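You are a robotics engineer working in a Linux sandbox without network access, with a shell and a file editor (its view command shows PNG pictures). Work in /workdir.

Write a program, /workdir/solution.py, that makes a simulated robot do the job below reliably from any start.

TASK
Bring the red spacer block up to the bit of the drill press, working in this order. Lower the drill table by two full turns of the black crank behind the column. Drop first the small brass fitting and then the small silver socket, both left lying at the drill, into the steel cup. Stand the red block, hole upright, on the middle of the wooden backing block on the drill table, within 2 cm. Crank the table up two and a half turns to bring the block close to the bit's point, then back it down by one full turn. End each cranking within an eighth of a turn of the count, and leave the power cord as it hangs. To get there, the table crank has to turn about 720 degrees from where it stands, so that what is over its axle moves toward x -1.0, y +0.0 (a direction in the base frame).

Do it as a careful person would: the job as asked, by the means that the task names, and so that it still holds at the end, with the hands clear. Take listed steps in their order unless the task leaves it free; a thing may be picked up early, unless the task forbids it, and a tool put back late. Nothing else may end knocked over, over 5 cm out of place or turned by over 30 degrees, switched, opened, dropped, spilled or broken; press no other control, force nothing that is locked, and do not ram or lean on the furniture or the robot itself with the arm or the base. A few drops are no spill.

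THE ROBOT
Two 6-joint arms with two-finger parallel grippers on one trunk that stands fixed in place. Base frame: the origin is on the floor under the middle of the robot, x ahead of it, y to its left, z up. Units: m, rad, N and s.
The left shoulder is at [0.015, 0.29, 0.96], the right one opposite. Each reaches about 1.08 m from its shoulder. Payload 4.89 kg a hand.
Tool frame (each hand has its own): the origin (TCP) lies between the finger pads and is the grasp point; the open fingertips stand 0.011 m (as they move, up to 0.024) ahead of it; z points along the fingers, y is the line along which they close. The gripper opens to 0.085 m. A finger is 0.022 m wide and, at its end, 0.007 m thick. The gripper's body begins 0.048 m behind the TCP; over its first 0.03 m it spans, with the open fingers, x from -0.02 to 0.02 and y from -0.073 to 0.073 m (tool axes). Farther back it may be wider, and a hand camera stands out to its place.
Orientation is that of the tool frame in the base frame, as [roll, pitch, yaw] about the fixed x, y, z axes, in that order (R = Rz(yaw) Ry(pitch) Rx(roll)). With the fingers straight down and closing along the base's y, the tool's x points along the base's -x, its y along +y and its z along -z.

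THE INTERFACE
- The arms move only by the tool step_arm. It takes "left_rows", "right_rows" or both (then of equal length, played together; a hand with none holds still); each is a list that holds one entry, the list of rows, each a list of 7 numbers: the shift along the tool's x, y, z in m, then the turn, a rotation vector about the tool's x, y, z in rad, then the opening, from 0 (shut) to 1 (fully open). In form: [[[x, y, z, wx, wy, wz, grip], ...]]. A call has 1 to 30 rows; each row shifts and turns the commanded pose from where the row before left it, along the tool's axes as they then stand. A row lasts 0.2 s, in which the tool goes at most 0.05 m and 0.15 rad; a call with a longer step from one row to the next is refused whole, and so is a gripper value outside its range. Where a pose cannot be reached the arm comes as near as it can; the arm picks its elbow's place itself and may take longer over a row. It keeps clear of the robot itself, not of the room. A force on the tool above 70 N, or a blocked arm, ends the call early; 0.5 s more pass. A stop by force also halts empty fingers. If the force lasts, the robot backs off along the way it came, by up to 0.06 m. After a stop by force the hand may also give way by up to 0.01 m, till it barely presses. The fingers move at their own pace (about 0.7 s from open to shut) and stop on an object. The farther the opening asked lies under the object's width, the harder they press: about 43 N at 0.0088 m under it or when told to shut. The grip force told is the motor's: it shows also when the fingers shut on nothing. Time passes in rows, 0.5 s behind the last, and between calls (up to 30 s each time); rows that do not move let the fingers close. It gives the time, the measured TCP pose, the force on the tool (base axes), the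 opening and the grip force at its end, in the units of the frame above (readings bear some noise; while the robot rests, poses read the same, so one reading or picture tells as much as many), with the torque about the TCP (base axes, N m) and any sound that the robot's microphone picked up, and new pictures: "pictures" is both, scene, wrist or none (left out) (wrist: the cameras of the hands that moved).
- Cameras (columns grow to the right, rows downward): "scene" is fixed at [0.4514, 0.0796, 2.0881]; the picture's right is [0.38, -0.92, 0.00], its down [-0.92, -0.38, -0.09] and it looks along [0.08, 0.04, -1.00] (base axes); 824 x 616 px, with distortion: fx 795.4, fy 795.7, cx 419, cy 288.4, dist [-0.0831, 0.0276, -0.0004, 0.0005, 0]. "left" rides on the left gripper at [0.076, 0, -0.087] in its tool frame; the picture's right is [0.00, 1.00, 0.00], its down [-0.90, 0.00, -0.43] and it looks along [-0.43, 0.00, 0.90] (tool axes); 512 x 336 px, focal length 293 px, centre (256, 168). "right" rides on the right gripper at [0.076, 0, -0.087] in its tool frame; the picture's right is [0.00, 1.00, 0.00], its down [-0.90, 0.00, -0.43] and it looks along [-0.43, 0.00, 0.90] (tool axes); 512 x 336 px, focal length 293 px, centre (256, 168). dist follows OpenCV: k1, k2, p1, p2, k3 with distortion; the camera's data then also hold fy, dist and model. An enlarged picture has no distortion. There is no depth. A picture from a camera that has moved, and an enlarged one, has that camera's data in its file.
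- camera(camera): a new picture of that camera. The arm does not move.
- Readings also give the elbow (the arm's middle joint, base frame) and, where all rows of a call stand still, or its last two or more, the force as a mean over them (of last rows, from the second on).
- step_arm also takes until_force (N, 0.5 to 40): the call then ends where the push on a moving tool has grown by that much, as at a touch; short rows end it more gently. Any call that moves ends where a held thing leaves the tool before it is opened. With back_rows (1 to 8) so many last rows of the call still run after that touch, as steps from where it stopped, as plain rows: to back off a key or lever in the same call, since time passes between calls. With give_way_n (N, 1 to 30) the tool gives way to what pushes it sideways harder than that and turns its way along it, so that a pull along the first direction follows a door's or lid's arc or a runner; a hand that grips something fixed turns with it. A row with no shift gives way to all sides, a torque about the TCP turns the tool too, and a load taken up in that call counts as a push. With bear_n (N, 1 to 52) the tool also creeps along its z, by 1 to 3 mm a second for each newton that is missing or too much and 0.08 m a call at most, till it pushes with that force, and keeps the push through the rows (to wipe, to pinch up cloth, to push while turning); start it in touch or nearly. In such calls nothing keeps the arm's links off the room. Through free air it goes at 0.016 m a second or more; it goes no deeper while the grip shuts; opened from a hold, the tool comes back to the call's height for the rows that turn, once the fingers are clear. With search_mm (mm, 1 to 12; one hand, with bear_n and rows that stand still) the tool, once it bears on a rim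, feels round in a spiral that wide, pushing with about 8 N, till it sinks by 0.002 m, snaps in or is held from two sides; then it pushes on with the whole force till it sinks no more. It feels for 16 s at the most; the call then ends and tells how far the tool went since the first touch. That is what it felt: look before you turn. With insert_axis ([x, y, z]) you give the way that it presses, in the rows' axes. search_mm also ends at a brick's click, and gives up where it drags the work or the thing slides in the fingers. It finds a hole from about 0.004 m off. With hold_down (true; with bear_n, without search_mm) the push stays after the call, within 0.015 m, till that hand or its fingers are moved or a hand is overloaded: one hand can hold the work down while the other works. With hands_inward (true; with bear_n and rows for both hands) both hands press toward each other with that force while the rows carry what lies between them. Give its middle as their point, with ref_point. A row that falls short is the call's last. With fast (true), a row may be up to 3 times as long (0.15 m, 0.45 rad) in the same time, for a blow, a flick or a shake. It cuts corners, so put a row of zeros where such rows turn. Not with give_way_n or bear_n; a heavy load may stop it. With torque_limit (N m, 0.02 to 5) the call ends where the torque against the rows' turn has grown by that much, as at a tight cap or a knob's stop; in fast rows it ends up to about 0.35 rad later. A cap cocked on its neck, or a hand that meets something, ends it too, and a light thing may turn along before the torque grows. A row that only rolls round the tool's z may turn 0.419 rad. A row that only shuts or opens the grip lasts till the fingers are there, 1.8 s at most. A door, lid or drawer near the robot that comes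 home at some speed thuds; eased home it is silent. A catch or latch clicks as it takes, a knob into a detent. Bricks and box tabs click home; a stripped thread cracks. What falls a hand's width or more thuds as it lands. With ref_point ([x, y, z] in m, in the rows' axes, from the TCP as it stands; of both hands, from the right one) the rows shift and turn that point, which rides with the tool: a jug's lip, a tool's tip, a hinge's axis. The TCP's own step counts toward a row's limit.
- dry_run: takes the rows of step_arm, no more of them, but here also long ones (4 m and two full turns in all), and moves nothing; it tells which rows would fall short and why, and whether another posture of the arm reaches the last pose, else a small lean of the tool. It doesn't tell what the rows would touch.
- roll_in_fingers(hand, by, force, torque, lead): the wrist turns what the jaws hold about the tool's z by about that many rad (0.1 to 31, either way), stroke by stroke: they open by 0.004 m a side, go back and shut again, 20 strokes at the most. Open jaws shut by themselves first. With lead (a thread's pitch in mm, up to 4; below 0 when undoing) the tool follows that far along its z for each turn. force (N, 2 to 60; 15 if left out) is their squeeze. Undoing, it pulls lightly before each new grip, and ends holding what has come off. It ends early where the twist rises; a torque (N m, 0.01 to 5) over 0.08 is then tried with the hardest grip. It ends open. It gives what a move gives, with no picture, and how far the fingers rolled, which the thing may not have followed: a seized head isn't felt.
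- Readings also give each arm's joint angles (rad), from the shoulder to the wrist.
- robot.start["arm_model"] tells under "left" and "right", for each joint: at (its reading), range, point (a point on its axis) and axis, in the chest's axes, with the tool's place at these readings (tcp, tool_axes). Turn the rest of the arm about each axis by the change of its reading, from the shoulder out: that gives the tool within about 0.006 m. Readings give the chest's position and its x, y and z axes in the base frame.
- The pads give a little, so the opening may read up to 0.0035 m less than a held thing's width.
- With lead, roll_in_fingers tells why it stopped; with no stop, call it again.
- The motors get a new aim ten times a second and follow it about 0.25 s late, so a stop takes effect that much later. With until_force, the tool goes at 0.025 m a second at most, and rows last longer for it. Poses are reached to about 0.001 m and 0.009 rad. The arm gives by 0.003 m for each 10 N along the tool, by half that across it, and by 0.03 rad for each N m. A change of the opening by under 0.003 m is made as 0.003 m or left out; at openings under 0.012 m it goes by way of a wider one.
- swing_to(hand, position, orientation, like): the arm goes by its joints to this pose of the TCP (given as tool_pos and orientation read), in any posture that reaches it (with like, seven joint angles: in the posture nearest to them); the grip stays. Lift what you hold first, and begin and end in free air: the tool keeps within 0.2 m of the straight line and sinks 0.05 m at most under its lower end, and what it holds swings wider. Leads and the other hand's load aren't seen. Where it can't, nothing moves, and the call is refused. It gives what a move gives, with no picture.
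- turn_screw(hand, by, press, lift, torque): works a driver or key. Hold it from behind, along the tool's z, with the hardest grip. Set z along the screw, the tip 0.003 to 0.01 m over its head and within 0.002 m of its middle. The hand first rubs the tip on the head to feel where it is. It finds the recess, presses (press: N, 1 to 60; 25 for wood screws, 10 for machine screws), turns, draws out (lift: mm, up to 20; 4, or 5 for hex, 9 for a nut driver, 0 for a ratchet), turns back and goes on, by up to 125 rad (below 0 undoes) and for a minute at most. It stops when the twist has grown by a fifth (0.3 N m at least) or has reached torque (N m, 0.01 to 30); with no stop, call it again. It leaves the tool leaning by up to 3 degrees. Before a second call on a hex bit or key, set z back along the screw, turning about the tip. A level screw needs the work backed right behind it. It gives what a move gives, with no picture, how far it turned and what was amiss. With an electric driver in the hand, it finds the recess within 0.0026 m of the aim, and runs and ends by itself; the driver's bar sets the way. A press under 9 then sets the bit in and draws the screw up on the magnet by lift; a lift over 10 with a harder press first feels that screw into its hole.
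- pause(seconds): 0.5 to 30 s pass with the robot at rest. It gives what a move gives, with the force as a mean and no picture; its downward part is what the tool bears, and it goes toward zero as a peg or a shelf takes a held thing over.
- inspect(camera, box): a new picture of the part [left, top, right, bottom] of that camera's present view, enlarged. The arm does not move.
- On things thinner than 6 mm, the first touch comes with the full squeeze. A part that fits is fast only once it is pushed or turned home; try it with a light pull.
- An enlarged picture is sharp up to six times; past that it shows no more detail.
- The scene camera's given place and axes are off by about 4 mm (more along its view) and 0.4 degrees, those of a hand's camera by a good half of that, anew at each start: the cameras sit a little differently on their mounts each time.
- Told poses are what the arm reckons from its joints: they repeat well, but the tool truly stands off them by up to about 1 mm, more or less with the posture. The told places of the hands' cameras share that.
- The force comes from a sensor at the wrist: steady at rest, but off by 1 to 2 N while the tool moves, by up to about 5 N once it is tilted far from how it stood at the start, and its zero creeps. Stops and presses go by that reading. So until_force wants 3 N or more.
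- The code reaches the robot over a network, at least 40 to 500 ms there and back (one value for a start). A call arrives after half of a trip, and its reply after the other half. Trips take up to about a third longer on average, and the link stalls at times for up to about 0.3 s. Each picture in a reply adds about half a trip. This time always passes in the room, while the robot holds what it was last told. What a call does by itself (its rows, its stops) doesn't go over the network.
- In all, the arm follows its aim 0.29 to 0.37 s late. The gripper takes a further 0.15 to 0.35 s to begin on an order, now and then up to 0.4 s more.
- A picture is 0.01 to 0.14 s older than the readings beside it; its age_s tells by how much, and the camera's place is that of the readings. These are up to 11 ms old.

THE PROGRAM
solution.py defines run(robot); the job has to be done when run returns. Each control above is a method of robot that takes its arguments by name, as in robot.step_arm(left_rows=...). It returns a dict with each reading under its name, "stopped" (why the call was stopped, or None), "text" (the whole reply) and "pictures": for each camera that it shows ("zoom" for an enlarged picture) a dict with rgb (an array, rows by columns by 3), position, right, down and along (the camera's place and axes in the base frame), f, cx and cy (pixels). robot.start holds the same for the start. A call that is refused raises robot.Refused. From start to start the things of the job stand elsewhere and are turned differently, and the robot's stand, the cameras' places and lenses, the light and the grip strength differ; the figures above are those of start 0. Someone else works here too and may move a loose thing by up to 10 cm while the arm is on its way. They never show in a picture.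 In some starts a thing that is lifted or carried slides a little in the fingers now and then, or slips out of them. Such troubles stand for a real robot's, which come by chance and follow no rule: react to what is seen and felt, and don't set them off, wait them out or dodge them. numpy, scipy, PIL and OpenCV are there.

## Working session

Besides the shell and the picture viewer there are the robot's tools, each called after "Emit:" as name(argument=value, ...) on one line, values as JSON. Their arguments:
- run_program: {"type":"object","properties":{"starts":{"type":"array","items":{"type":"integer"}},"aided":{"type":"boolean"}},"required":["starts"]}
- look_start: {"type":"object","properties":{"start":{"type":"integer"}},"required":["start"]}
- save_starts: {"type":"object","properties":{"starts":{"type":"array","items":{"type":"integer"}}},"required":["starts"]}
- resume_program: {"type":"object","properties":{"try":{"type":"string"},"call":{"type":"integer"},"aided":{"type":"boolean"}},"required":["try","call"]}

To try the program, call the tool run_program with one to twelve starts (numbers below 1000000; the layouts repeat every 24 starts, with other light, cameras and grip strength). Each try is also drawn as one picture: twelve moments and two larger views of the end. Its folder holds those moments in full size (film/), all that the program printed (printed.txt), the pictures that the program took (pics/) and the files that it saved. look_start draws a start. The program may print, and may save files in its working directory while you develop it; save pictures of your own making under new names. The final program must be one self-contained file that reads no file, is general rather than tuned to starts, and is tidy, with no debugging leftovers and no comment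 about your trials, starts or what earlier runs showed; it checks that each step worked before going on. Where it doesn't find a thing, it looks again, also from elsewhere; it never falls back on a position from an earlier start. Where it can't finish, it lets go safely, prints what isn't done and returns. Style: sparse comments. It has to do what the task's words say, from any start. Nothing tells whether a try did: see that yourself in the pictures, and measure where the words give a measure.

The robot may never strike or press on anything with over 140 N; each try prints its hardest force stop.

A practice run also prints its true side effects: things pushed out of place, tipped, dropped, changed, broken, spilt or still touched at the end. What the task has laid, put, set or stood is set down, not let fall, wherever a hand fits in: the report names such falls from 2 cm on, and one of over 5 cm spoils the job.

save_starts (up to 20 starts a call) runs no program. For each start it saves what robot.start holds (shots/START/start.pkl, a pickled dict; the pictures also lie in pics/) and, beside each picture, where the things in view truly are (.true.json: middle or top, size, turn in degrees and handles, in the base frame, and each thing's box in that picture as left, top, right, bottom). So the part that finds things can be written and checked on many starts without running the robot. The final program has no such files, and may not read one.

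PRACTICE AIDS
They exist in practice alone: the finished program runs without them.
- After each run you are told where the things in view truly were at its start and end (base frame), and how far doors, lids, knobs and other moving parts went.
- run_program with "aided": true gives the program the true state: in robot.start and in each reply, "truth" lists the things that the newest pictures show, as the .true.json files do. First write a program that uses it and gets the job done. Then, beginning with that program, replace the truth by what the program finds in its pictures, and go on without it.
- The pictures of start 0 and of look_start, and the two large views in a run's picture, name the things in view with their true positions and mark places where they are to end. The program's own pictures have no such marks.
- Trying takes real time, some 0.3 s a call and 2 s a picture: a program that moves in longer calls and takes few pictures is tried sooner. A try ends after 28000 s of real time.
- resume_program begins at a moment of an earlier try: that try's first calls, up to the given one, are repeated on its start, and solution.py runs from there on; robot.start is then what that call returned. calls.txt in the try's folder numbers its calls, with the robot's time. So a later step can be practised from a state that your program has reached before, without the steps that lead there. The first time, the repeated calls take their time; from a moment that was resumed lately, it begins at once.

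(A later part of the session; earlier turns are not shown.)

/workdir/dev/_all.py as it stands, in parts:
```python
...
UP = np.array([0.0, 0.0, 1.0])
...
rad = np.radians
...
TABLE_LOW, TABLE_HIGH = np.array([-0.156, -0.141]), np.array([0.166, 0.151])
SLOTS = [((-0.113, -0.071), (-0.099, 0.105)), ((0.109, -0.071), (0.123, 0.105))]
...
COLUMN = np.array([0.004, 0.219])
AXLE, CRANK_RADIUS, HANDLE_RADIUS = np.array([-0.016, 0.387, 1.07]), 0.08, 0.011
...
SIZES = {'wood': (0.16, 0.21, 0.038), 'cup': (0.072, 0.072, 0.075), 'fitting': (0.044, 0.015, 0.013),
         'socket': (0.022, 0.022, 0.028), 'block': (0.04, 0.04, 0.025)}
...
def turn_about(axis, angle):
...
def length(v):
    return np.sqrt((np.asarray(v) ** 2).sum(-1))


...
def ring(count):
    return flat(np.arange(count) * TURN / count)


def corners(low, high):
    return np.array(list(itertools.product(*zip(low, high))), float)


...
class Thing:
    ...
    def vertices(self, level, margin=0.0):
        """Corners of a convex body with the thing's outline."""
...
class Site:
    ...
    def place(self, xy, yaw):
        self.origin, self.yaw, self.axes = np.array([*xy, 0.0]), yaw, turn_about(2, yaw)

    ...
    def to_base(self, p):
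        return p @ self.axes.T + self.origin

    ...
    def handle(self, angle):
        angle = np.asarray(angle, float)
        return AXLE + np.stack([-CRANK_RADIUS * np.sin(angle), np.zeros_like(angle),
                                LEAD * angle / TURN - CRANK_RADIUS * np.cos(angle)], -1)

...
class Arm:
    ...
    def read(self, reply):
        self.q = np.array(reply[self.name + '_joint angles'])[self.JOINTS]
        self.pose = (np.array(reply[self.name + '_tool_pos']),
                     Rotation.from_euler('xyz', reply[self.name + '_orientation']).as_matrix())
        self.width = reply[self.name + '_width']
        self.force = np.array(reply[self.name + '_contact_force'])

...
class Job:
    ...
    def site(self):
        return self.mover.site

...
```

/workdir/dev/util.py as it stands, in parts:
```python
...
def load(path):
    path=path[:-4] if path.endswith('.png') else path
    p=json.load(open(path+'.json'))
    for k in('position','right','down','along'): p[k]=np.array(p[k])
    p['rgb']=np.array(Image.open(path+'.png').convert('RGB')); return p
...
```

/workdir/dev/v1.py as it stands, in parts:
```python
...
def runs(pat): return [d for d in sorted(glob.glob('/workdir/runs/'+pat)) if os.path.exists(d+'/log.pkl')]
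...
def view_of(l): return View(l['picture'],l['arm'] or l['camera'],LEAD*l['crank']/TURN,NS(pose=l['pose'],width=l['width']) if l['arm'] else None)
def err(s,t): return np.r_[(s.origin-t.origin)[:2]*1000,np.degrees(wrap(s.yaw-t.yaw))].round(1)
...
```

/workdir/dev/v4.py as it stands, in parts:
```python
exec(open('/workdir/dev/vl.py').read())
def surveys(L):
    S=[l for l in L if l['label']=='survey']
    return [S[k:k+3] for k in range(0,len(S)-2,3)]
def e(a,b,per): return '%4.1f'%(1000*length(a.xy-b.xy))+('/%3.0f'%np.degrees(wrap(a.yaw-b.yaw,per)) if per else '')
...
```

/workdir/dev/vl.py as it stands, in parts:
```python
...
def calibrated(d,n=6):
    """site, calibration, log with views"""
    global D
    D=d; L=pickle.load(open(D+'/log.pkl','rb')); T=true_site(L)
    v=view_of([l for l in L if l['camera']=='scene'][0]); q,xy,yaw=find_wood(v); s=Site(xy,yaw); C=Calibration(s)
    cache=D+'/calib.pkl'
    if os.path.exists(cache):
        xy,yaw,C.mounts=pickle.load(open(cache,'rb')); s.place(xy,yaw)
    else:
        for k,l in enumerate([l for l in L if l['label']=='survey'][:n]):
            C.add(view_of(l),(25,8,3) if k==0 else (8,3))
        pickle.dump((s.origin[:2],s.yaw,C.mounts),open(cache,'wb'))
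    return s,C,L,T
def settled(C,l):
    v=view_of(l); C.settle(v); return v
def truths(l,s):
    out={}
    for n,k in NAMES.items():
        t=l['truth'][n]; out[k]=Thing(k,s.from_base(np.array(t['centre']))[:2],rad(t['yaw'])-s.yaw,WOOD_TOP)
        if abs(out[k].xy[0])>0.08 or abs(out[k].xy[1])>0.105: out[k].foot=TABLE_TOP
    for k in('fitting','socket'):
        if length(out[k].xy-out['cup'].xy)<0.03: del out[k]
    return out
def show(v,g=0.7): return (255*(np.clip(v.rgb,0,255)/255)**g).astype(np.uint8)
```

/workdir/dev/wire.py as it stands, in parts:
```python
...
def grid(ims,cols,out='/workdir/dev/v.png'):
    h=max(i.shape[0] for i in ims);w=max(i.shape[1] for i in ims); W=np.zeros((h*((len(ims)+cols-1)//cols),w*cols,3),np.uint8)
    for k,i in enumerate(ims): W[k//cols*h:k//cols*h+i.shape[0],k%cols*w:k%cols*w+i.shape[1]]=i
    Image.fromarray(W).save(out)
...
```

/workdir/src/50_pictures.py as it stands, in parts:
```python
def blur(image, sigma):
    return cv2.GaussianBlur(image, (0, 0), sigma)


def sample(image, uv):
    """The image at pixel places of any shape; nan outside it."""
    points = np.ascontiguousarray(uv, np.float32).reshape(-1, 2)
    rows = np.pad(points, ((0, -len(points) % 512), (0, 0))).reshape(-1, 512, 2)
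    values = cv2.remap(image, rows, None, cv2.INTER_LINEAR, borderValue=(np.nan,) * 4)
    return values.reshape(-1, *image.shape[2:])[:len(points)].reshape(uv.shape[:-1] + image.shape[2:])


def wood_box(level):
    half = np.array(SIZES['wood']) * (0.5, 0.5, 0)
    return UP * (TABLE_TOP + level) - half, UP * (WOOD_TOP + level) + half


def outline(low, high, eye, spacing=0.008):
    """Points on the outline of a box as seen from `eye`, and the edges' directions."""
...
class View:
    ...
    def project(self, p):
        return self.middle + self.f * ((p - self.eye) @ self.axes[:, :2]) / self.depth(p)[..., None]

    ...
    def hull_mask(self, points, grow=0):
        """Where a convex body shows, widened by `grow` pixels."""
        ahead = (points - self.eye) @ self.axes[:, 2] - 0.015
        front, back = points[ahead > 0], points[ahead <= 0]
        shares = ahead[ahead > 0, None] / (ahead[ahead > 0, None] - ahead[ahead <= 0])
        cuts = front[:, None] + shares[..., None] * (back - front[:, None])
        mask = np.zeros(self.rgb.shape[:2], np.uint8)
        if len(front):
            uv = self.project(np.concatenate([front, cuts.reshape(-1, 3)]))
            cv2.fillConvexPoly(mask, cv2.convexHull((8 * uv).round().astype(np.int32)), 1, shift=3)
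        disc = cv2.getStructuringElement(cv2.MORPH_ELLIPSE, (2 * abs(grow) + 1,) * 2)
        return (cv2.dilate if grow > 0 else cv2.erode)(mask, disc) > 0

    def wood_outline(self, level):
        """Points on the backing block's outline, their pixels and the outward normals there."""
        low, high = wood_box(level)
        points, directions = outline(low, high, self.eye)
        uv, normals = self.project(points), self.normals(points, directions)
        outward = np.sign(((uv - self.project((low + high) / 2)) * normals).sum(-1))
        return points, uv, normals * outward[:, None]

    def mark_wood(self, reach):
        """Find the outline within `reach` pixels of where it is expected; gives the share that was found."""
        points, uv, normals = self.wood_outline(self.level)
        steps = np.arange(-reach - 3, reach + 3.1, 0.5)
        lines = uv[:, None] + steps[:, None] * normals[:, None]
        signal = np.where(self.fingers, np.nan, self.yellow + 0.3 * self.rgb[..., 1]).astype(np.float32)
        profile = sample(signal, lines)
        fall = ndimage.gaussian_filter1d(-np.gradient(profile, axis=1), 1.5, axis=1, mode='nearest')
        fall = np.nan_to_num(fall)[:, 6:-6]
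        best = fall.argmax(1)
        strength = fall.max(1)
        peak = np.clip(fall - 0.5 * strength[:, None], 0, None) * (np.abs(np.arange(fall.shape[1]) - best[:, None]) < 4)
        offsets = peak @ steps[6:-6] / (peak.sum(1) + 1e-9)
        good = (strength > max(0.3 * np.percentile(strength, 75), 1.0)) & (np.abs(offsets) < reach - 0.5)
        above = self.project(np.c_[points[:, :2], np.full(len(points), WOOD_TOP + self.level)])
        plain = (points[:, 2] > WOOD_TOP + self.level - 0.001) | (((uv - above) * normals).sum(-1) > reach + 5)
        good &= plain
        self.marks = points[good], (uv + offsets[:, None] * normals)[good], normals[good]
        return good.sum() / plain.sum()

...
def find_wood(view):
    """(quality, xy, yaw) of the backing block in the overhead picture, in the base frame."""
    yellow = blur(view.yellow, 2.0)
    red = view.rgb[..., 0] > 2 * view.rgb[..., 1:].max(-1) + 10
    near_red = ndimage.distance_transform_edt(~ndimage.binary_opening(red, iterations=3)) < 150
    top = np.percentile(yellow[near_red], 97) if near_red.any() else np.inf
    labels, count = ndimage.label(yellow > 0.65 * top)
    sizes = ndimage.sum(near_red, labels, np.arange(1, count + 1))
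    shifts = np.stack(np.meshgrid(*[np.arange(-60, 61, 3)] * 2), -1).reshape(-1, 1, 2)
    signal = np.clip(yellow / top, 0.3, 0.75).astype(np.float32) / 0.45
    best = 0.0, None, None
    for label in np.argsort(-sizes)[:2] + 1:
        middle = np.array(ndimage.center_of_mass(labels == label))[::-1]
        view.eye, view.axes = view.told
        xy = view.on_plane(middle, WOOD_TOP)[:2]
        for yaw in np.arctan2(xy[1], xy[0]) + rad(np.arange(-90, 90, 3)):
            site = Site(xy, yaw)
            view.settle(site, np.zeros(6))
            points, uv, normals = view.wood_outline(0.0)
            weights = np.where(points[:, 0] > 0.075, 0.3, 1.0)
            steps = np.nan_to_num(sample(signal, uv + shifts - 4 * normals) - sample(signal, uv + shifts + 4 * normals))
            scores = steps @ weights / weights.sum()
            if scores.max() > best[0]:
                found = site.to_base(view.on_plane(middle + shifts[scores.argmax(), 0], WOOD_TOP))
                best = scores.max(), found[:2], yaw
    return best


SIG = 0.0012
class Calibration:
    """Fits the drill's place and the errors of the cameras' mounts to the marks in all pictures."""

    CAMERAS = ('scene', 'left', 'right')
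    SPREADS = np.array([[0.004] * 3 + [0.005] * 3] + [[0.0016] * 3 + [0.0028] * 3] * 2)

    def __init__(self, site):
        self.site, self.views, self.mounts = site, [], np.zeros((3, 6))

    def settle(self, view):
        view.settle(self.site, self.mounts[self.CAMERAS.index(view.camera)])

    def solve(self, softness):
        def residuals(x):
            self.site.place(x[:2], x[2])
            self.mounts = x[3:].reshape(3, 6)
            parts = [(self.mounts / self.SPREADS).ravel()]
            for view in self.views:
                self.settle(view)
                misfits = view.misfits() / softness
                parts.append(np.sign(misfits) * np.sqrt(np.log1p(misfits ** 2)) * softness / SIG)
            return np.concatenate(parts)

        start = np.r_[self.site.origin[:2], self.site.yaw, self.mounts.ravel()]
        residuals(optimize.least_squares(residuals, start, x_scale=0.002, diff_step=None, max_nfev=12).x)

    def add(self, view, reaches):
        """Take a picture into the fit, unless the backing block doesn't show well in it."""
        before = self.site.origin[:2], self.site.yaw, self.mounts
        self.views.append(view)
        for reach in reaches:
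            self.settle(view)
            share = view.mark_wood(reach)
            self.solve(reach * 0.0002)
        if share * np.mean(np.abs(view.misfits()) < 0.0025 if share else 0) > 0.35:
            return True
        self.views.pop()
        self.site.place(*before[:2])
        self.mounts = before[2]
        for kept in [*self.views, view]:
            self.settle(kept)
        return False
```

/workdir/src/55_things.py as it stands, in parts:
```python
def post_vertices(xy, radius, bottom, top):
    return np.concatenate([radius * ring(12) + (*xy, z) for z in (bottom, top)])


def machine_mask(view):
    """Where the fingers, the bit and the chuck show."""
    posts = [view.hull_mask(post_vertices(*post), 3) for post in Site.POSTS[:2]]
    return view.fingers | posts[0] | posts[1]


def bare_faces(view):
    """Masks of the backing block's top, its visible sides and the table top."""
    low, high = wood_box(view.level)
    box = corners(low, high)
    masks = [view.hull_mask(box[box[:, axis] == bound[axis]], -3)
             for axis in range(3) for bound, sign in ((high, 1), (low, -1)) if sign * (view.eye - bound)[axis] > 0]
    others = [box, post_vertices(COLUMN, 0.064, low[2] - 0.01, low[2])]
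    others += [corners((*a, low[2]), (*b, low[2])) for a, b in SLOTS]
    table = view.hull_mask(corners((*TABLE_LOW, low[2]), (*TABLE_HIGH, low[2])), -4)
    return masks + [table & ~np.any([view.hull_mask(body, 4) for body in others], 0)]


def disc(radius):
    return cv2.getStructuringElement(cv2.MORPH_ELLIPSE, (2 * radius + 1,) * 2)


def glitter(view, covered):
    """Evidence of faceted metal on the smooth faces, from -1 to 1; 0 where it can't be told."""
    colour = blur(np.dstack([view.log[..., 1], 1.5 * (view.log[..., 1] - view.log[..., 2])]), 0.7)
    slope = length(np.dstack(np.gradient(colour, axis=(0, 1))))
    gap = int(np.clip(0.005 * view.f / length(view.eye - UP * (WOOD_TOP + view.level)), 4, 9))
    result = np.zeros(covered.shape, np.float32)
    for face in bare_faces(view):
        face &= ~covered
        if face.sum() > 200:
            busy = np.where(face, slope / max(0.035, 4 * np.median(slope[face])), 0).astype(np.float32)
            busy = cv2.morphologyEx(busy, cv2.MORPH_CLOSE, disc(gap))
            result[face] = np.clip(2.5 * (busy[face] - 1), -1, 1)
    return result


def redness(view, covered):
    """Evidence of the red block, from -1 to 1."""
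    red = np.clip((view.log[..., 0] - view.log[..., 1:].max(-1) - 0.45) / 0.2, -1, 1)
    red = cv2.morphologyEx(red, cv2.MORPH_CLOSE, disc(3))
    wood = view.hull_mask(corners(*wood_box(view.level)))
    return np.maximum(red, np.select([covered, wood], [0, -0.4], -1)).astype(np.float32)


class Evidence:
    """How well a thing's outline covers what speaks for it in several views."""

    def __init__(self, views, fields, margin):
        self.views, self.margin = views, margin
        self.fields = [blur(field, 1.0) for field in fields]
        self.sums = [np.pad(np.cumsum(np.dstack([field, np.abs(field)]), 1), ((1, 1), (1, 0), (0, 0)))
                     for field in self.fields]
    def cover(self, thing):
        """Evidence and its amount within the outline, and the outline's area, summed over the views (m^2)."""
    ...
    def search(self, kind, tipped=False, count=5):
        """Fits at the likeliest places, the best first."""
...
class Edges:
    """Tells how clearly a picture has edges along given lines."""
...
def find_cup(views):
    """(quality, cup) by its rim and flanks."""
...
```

View /workdir/dev/v.png

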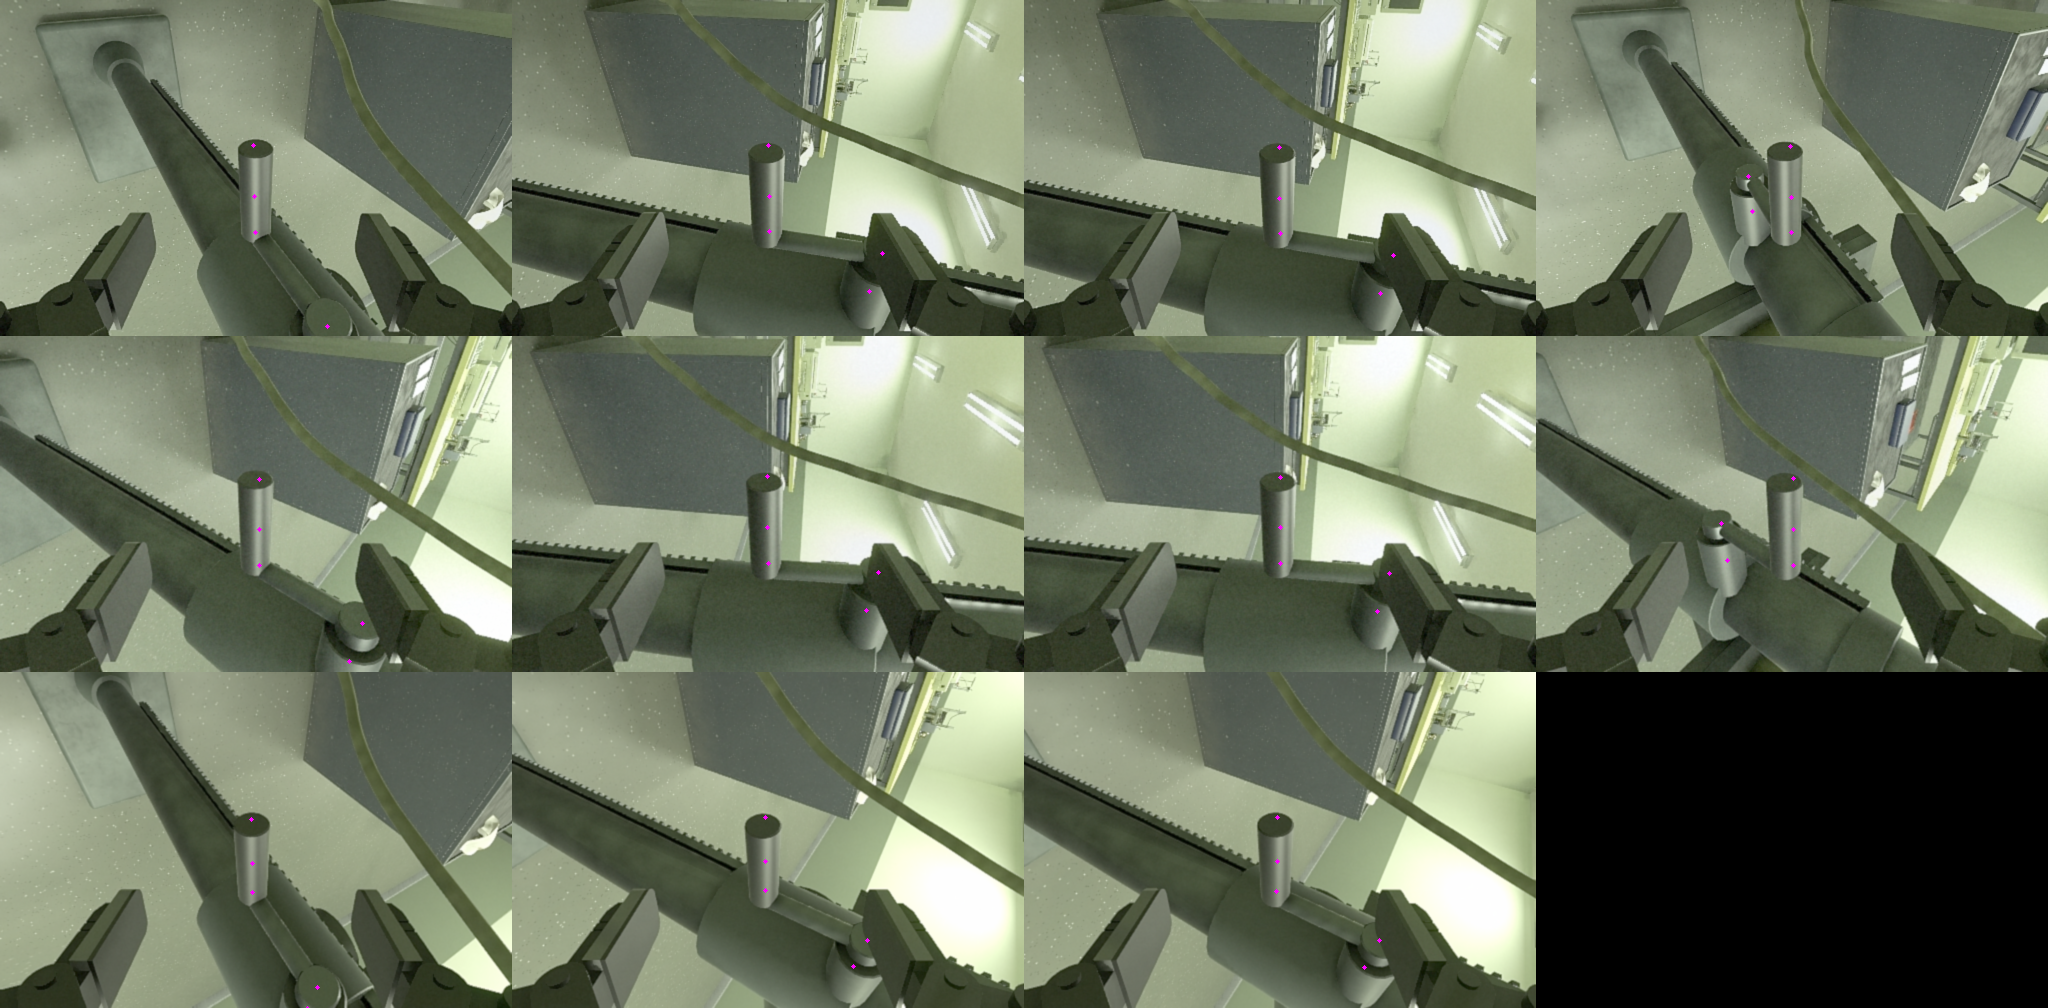

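```bash
cd /workdir; python3 - <<'EOF'
p='/workdir/src/50_pictures.py'; s=open(p).read()
a=s.index("SIG = 0.0012")
s=s[:a]+'''class Calibration:
    """Fits the drill's place and the errors of the hand cameras' mounts to the backing block's outline."""

    CAMERAS = ('left', 'right')
    SPREADS = np.repeat([0.0016, 0.0028], 3)

    def __init__(self, site):
        self.site, self.views, self.mounts = site, [], np.zeros((2, 6))

    def settle(self, view):
        view.settle(self.site, self.mounts[self.CAMERAS.index(view.camera)])

    def align(self):
        """Search widely for the place that suits all pictures."""
        shifts = np.array(list(itertools.product(*[np.arange(-0.03, 0.031, 0.002)] * 2, [0.0])))
        turns = rad(np.arange(-4, 5))
        scores = 0.0
        for view in self.views:
            self.settle(view)
            points, _, normals = view.wood_outline()
            top = view.hull_mask(corners(*wood_box(view.level)))
            signal = np.clip(blur(view.yellow, 1.5) / np.median(view.yellow[top]), 0.2, 0.6)
            uv = view.project(shifts[:, None, None] + points @ turn_about(2, -turns))
            scores += np.nansum(sample(signal, uv - 3 * normals) - sample(signal, uv + 3 * normals), -1)
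        shift, turn = np.unravel_index(scores.argmax(), scores.shape)
        self.site.place(self.site.to_base(shifts[shift])[:2], self.site.yaw + turns[turn])

    def solve(self, softness):
        def residuals(x):
            self.site.place(x[:2], x[2])
            self.mounts = x[3:].reshape(2, 6)
            parts = [(self.mounts / self.SPREADS).ravel()]
            for view in self.views:
                self.settle(view)
                misfits = view.misfits() / softness
                parts.append(np.sign(misfits) * np.sqrt(np.log1p(misfits ** 2)) * softness / 0.002)
            return np.concatenate(parts)

        start = np.r_[self.site.origin[:2], self.site.yaw, self.mounts.ravel()]
        residuals(optimize.least_squares(residuals, start, x_scale=0.002, max_nfev=12).x)

    def add(self, view):
        """Take a picture into the fit; the first ones may move the drill far."""
        self.views.append(view)
        if len(self.views) <= 3:
            self.align()
        for reach in (8, 3):
            for kept in self.views:
                self.settle(kept)
                kept.mark_wood(reach)
            self.solve(reach * 0.0002)
'''
s=s.replace('''    def wood_outline(self, level):
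        """Points on the backing block's outline, their pixels and the outward normals there."""
        low, high = wood_box(level)''','''    def wood_outline(self):
        """Points on the backing block's outline, their pixels and the outward normals there."""
        low, high = wood_box(self.level)''').replace("self.wood_outline(self.level)","self.wood_outline()").replace("view.wood_outline(0.0)","view.wood_outline()")
s=s.replace("""    half = np.array(SIZES['wood']) * (0.5, 0.5, 0)""","""    half = (np.array(SIZES['wood']) - 0.001) * (0.5, 0.5, 0)""")
s=s.replace("""        disc = cv2.getStructuringElement(cv2.MORPH_ELLIPSE, (2 * abs(grow) + 1,) * 2)
        return (cv2.dilate if grow > 0 else cv2.erode)(mask, disc) > 0""","""        return (cv2.dilate if grow > 0 else cv2.erode)(mask, disc(abs(grow))) > 0""")
s=s.replace('''def sample(image, uv):''','''def disc(radius):
    return cv2.getStructuringElement(cv2.MORPH_ELLIPSE, (2 * radius + 1,) * 2)


def sample(image, uv):''')
open(p,'w').write(s)

p='/workdir/src/55_things.py'; s=open(p).read()
a=s.index("def bare_faces"); b=s.index("def redness")
s=s[:a]+'''def glitter(view, covered):
    """Evidence of faceted metal on the backing block or the table, from -1 to 1; 0 where it can't be told."""
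    low, high = wood_box(view.level)
    box, table = corners(low, high), corners((*TABLE_LOW, low[2]), (*TABLE_HIGH, low[2]))
    covered = covered | view.hull_mask(post_vertices(COLUMN, 0.064, low[2] - 0.01, low[2]), 3) & ~view.hull_mask(box)
    wood = view.hull_mask(box) & ~covered
    known = wood | view.hull_mask(table, -3) & ~covered
    lines = [box] + [corners((*a, low[2]), (*b, low[2])) for a, b in SLOTS]
    smooth = view.hull_mask(box[box[:, 2] == high[2]], -3) | ~np.any([view.hull_mask(body, 4) for body in lines], 0)

    colour = blur(np.dstack([view.log[..., 1], 1.5 * (view.log[..., 1] - view.log[..., 2])]), 0.7)
    down, right = np.gradient(colour, axis=(0, 1))
    slope = np.hypot(length(down), length(right))
    limit = np.full(slope.shape, np.inf, np.float32)
    for face in (wood, known & ~wood):
        limit[face] = max(0.035, 4 * np.median(slope[face])) if face.any() else 0
    gap = disc(int(np.clip(0.005 * view.f / length(view.eye - UP * high[2]), 4, 9)))

    # The machine's own edges run along x or y, so near them only a change along both counts.
    offsets = np.dstack(np.meshgrid(*map(np.arange, slope.shape[::-1]))) - view.middle
    changes = []
    for axis in view.axes[:2]:
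        way = view.f * axis[:2] - offsets * axis[2]
        change = length(right * way[..., :1] + down * way[..., 1:]) / (length(way) + 1e-9)
        changes.append(cv2.morphologyEx((change / limit).astype(np.float32), cv2.MORPH_CLOSE, gap))
    busy = cv2.morphologyEx(np.where(smooth, slope / limit, np.minimum(*changes)), cv2.MORPH_CLOSE, gap)
    return np.where(known, np.clip(2.5 * (busy - 1), -1, 1), 0).astype(np.float32)


'''+s[b:]
s+='''

def find_parts(evidence):
    """The fitting and the socket as they best explain the glitter together; either may be missing."""
    choices = []
    for kind in ('fitting', 'socket'):
        fits = [(total, thing) for total, thing in evidence.search(kind) if total > 0.2 * evidence.cover(thing)[2]]
        choices.append(fits + [(0.0, None)])

    def explained(pair):
        (a, fitting), (b, socket) = pair
        if fitting is None or socket is None:
            return a + b
        offset = (socket.xy - fitting.xy) @ turn_about(2, fitting.yaw)[:2, :2]
        return a + b if np.hypot(max(abs(offset[0]) - 0.016, 0), offset[1]) > 0.014 else 0.0

    return [thing for _, thing in max(itertools.product(*choices), key=explained) if thing]


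def find_handle(view, site):
    """(quality, angle) of the crank, by the flanks and the end of its handle."""
    edges = Edges(view, 1.2)
    angles = site.crank + rad(np.arange(-60, 60.1, 0.5))
    along = np.array([0.0, 1, 0])
    end = (site.handle(angles) * (1, 0, 1) + HANDLE_END * along)[:, None]
    out = np.roll(ring(12), 2, 1)
    parts = [edges.along(end + HANDLE_RADIUS * out, np.cross(along, out))]
    side = np.cross(along, view.eye - end)
    for sign in (-1, 1):
        flank = end + sign * HANDLE_RADIUS * side / length(side)[..., None]
        parts.append(edges.along(flank - np.linspace(0.005, 0.06, 10)[:, None] * along, along))
    scores = np.nan_to_num(np.concatenate(parts, 1)).mean(1)
    return scores.max(), angles[scores.argmax()]

HANDLE_END = 0.398
'''
open(p,'w').write(s)
p='/workdir/dev/vl.py'; s=open(p).read()
s=s.replace("C.add(view_of(l),(25,8,3) if k==0 else (8,3))","C.add(view_of(l))"); open(p,'w').write(s)
EOF
rm runs/*/calib.pkl
cat > dev/v4b.py <<'EOF'
exec(open('/workdir/dev/v4.py').read().split("if __name__")[0])
for d in sum([runs(p) for p in sys.argv[1:]],[]):
    if len(surveys(pickle.load(open(d+'/log.pkl','rb'))))<2: continue
    s,C,L,T=calibrated(d); o=[err(s,T)]
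    for n,S in enumerate(surveys(L)):
        V=[settled(C,l) for l in S]; th=truths(S[-1],s); o+=['|%.2f'%min(v.mark_wood(3) for v in V)]
        if n==0: continue
        q,cup=find_cup(V)
        if n==1: o+=['c'+e(cup,th['cup'],0)]
        cov=[machine_mask(v)|v.hull_mask(cup.vertices(v.level),4) for v in V]
        R=Evidence(V,[redness(v,c) for v,c in zip(V,cov)],0.0)
        q,b=R.search('block',count=2)[0]
        if n==4: o+=['b'+e(b,th['block'],np.pi/2)]
        G=Evidence(V,[glitter(v,c|v.hull_mask(b.vertices(v.level),5)) for v,c in zip(V,cov)],0.0015)
        P=find_parts(G)
        for p in P: c=G.cover(p); o+=[p.kind[0]+(e(p,th[p.kind],np.pi*(p.kind=='fitting')) if p.kind in th else 'FALSE')+' %.2f'%(c[0]/c[2])]
        if len(P)!=len(th)-2: o+=['COUNT']
    for l in [l for l in L if l['label']=='crank']:
        s.crank=l['crank']+0.3; q,a=find_handle(settled(C,l),s); o+=['%.2f:%.0f'%(q,np.degrees(a)-l['truth']['table crank']['now'])]
    print(d[-3:],*o,flush=True)
EOF
export OMP_NUM_THREADS=1; python3 dev/v4b.py '012*' > dev/o1.txt 2>&1 & python3 dev/v4b.py '010*' '007*' > dev/o2.txt 2>&1; wait; cat dev/o1.txt dev/o2.txt | sed 's/  */ /g'
```

```text
193 [-0.2 0.5 0.2] |0.79 |0.80 c 1.2 f 1.5/ 0 0.91 s 2.1 0.53 |0.79 s 1.8 0.56 |0.78 |0.79 b 1.1/ -3 0.73:-0 0.76:0 0.73:-1 0.71:0 0.74:0 0.72:-1
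196 [ 0.8 0.5 -0. ] |0.53 |0.47 c 3.1 f 1.3/ 0 0.85 s 1.8 0.55 |0.46 s 1.5 0.60 |0.48 |0.44 b 2.1/ 0 0.40:0 0.79:5 0.80:5
197 [ 0.3 -0.8 0. ] |0.74 |0.74 c 2.0 f 3.0/-10 0.93 s 2.5 0.53 |0.79 s 2.4 0.54 |0.82 |0.80 b 1.8/ 0 0.73:-1 0.80:-0 0.80:-0
198 [-0.9 -0.4 -0.2] |0.79 |0.78 c 2.7 f 4.6/ -0 0.87 s 1.0 0.38 |0.76 s 0.7 0.45 |0.76 |0.79 b 1.1/ 1 0.56:-2 0.45:-11 0.46:-11
200 [-0.7 0.4 0. ] |0.79 |0.79 c 0.5 f 0.7/ 1 0.77 s 1.4 0.29 |0.80 s 1.2 0.43 |0.79 |0.79 b 1.2/ -0 0.67:1 0.51:-0 0.49:0 0.68:-1 0.66:-2 0.42:-0
201 [0.2 0.4 0.1] |0.71 |0.78 c 2.5 f 2.1/ -0 0.77 s 2.1 0.46 |0.79 s 2.5 0.44 |0.79 |0.79 b 1.6/ -0 0.66:0 0.63:1 0.67:1
204 [0.7 0.1 0.3] |0.77 |0.79 c 1.9 f 1.1/ 2 0.89 s 2.2 0.49 |0.79 s 2.3 0.50 |0.81 0.70:-0 0.76:0
205 [ 0.1 -1.4 -0.1] |0.78 |0.80 c 1.8 f 1.5/ 1 0.81 s 0.3 0.52 |0.80 s 0.4 0.58 |0.80 |0.80 b 2.3/ 1 0.76:2 0.67:1 0.64:1 0.76:-3 0.77:-3 0.52:-0
207 [-0.3 0.8 -0. ] |0.76 |0.63 c 0.4 f 1.8/ -0 0.79 s 2.9 0.51 |0.60 s 2.7 0.56 |0.53 |0.82 b 1.7/ 2 0.72:-1 0.79:-2 0.77:-2 0.71:1 0.70:1 0.81:2
208 [-0.1 0.7 0. ] |0.72 |0.72 c 1.8 f 1.8/ 1 0.84 s 1.2 0.51 |0.72 s 1.4 0.54 |0.72 |0.72 b 1.6/ -3 0.75:0 0.75:1 0.75:1
210 [-0.5 -0.4 0.1] |0.67 |0.67 c 0.6 f 1.3/ 2 0.90 s 1.4 0.51 |0.65 s 1.4 0.53 0.76:-2 0.75:-2
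215 [-0.7 0.3 -0.1] |0.74 |0.79 c 2.0 f 0.8/ 4 0.88 s 1.4 0.55 |0.79 s 1.1 0.57 |0.78 |0.79 b 1.2/ -4 0.58:1 0.73:0 0.72:-0 0.53:-1 0.53:-1 0.76:-0
100 [-0.2 0.5 0. ] |0.74 |0.78 c 0.9 f 1.3/ 2 0.83 s 1.9 0.52 |0.77 s 1.9 0.56 |0.77 |0.78 b 1.9/ -1 0.77:-0 0.72:-0 0.72:-1 0.77:-0 0.77:-0 0.61:-1
107 [ 0.1 0.2 -0.4] |0.84 |0.83 c 2.2 f 0.5/ 0 0.87 s 2.4 0.59 |0.84 s 2.7 0.61 |0.83 |0.84 b 1.6/ -2 0.75:2 0.74:2 0.77:3 0.74:-2 0.73:-2 0.74:-3
t22 [-0.3 0.6 0.1] |0.79 |0.76 c 1.0 f 0.4/ 2 0.59 s 1.9 0.39 |0.78 f 0.8/ 1 0.61 s 2.1 0.43 |0.78 s 2.2 0.46 |0.78 b 1.2/ 1 |0.78 0.72:0 0.66:-0 0.72:-0 0.70:-0 0.71:-0 0.74:0
t23 [-0.9 -0.1 -0.1] |0.76 |0.79 c 2.5 f 0.6/ 3 0.88 s 1.1 0.48 0.64:-0 0.76:-0
rt3 [-0.5 -0.3 0. ] |0.84 |0.82 c 1.2 f 1.0/ -5 0.90 s 2.0 0.43 |0.82 s 2.3 0.39 |0.83 |0.82 b 0.6/ 5 0.68:0 0.58:-1 0.60:-1 0.72:0 0.70:0 0.56:3
rt0 [-0.6 0.2 0.1] |0.79 |0.82 c 0.8 f 0.7/ 2 0.86 s 1.7 0.49 |0.80 s 1.6 0.53 |0.83 |0.83 b 1.5/ -4 0.68:-1 0.75:-1 0.74:-1 0.70:1 0.69:1 0.72:1
t10 [-0.2 -1.1 0. ] |0.80 |0.84 c 1.2 f 3.7/ -2 0.91 s 0.6 0.48 |0.82 s 0.4 0.48 |0.84 0.78:-1 0.86:-2
rt2 [-0.3 -0.5 0.1] |0.82 |0.84 c 0.6 f 0.7/ 1 0.91 s 2.0 0.45 |0.85 s 1.9 0.48 |0.84 |0.80 b 1.3/ -1 0.72:-1 0.79:-1 0.79:-2
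t22 [-0.3 0.8 0.1] |0.79 |0.77 c 1.1 f 0.9/ 2 0.59 s 2.9 0.38 |0.77 f 0.8/ 2 0.69 s 2.7 0.41 |0.77 s 2.6 0.44 |0.78 b 0.5/ 4 |0.78 0.71:0 0.74:-1 0.72:-0
t23 [-0.7 -0.1 -0.1] |0.78 |0.79 c 1.8 f 0.2/ 3 0.86 s 0.4 0.46 |0.78 s 0.4 0.50 |0.79 |0.79 b 1.2/ -2 0.42:1 0.73:4 0.72:5
rt3 [-0.4 -0.3 0. ] |0.84 |0.82 c 1.3 f 0.8/ -4 0.90 s 2.4 0.42 0.67:0 0.49:-1
rt5 [-1.2 0.4 -0.1] |0.73 |0.74 c 0.9 f 4.3/-11 0.86 s 2.5 0.47 0.79:0 0.72:-2
rt6 [-0. 1.4 0.2] |0.82 |0.84 c 2.0 f 3.2/ -0 0.90 s 2.2 0.48 0.67:-1 0.64:-0
```

```bash
cd /workdir; cat > dev/v10.py <<'EOF'
exec(open('/workdir/dev/v4.py').read().split("if __name__")[0])
ims=[]
s,C,L,T=calibrated('/workdir/runs/012_start198'); print((C.mounts*1000).round(1))
l=[l for l in L if l['label']=='crank'][1]; v=settled(C,l); im=show(v,0.6).copy()
h=s.handle(rad(l['truth']['table crank']['now']))*(1,0,1)
for y in(0.34,0.398):
  for p in v.project(h+(0,y,0)+HANDLE_RADIUS*np.roll(ring(12),2,1)): cv2.circle(im,p.round().astype(int).tolist(),1,(255,0,255),-1)
ims.append(im)
for d in('198','196'):
  s,C,L,T=calibrated('/workdir/runs/012_start'+d); print((C.mounts*1000).round(1))
  v=settled(C,surveys(L)[1][2]); v.mark_wood(8); im=show(v).copy()
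  for p in v.wood_outline()[1]: cv2.circle(im,p.round().astype(int).tolist(),1,(255,0,255),-1)
  for p in v.marks[1]: cv2.circle(im,p.round().astype(int).tolist(),1,(0,255,255),-1)
  ims.append(im)
s,C,L,T=calibrated('/workdir/runs/012_start200')
for l in surveys(L)[1]:
    v=settled(C,l); th=truths(l,s); o=glitter(v,machine_mask(v)|v.hull_mask(th['cup'].vertices(v.level),4)|v.hull_mask(th['block'].vertices(v.level),5))
    im=show(v).astype(float); im[...,0]+=90*np.clip(o,0,1); im[...,2]+=60*np.clip(-o,0,1); ims.append(im.clip(0,255).astype(np.uint8))
grid([cv2.resize(i,None,fx=1.3,fy=1.3) for i in ims],3)
EOF
OMP_NUM_THREADS=1 python3 dev/v10.py
```

```text
[[ 1.5 -0.  -1.3  0.4  1.6  0.3]
 [ 1.9 -2.2  0.2  2.1  1.3  0.1]]
[[ 1.5 -0.  -1.3  0.4  1.6  0.3]
 [ 1.9 -2.2  0.2  2.1  1.3  0.1]]
[[ 0.3  1.1  0.5 -1.5  0.3 -0.7]
 [ 1.6  2.5 -1.4 -1.8  1.6  0.7]]
```

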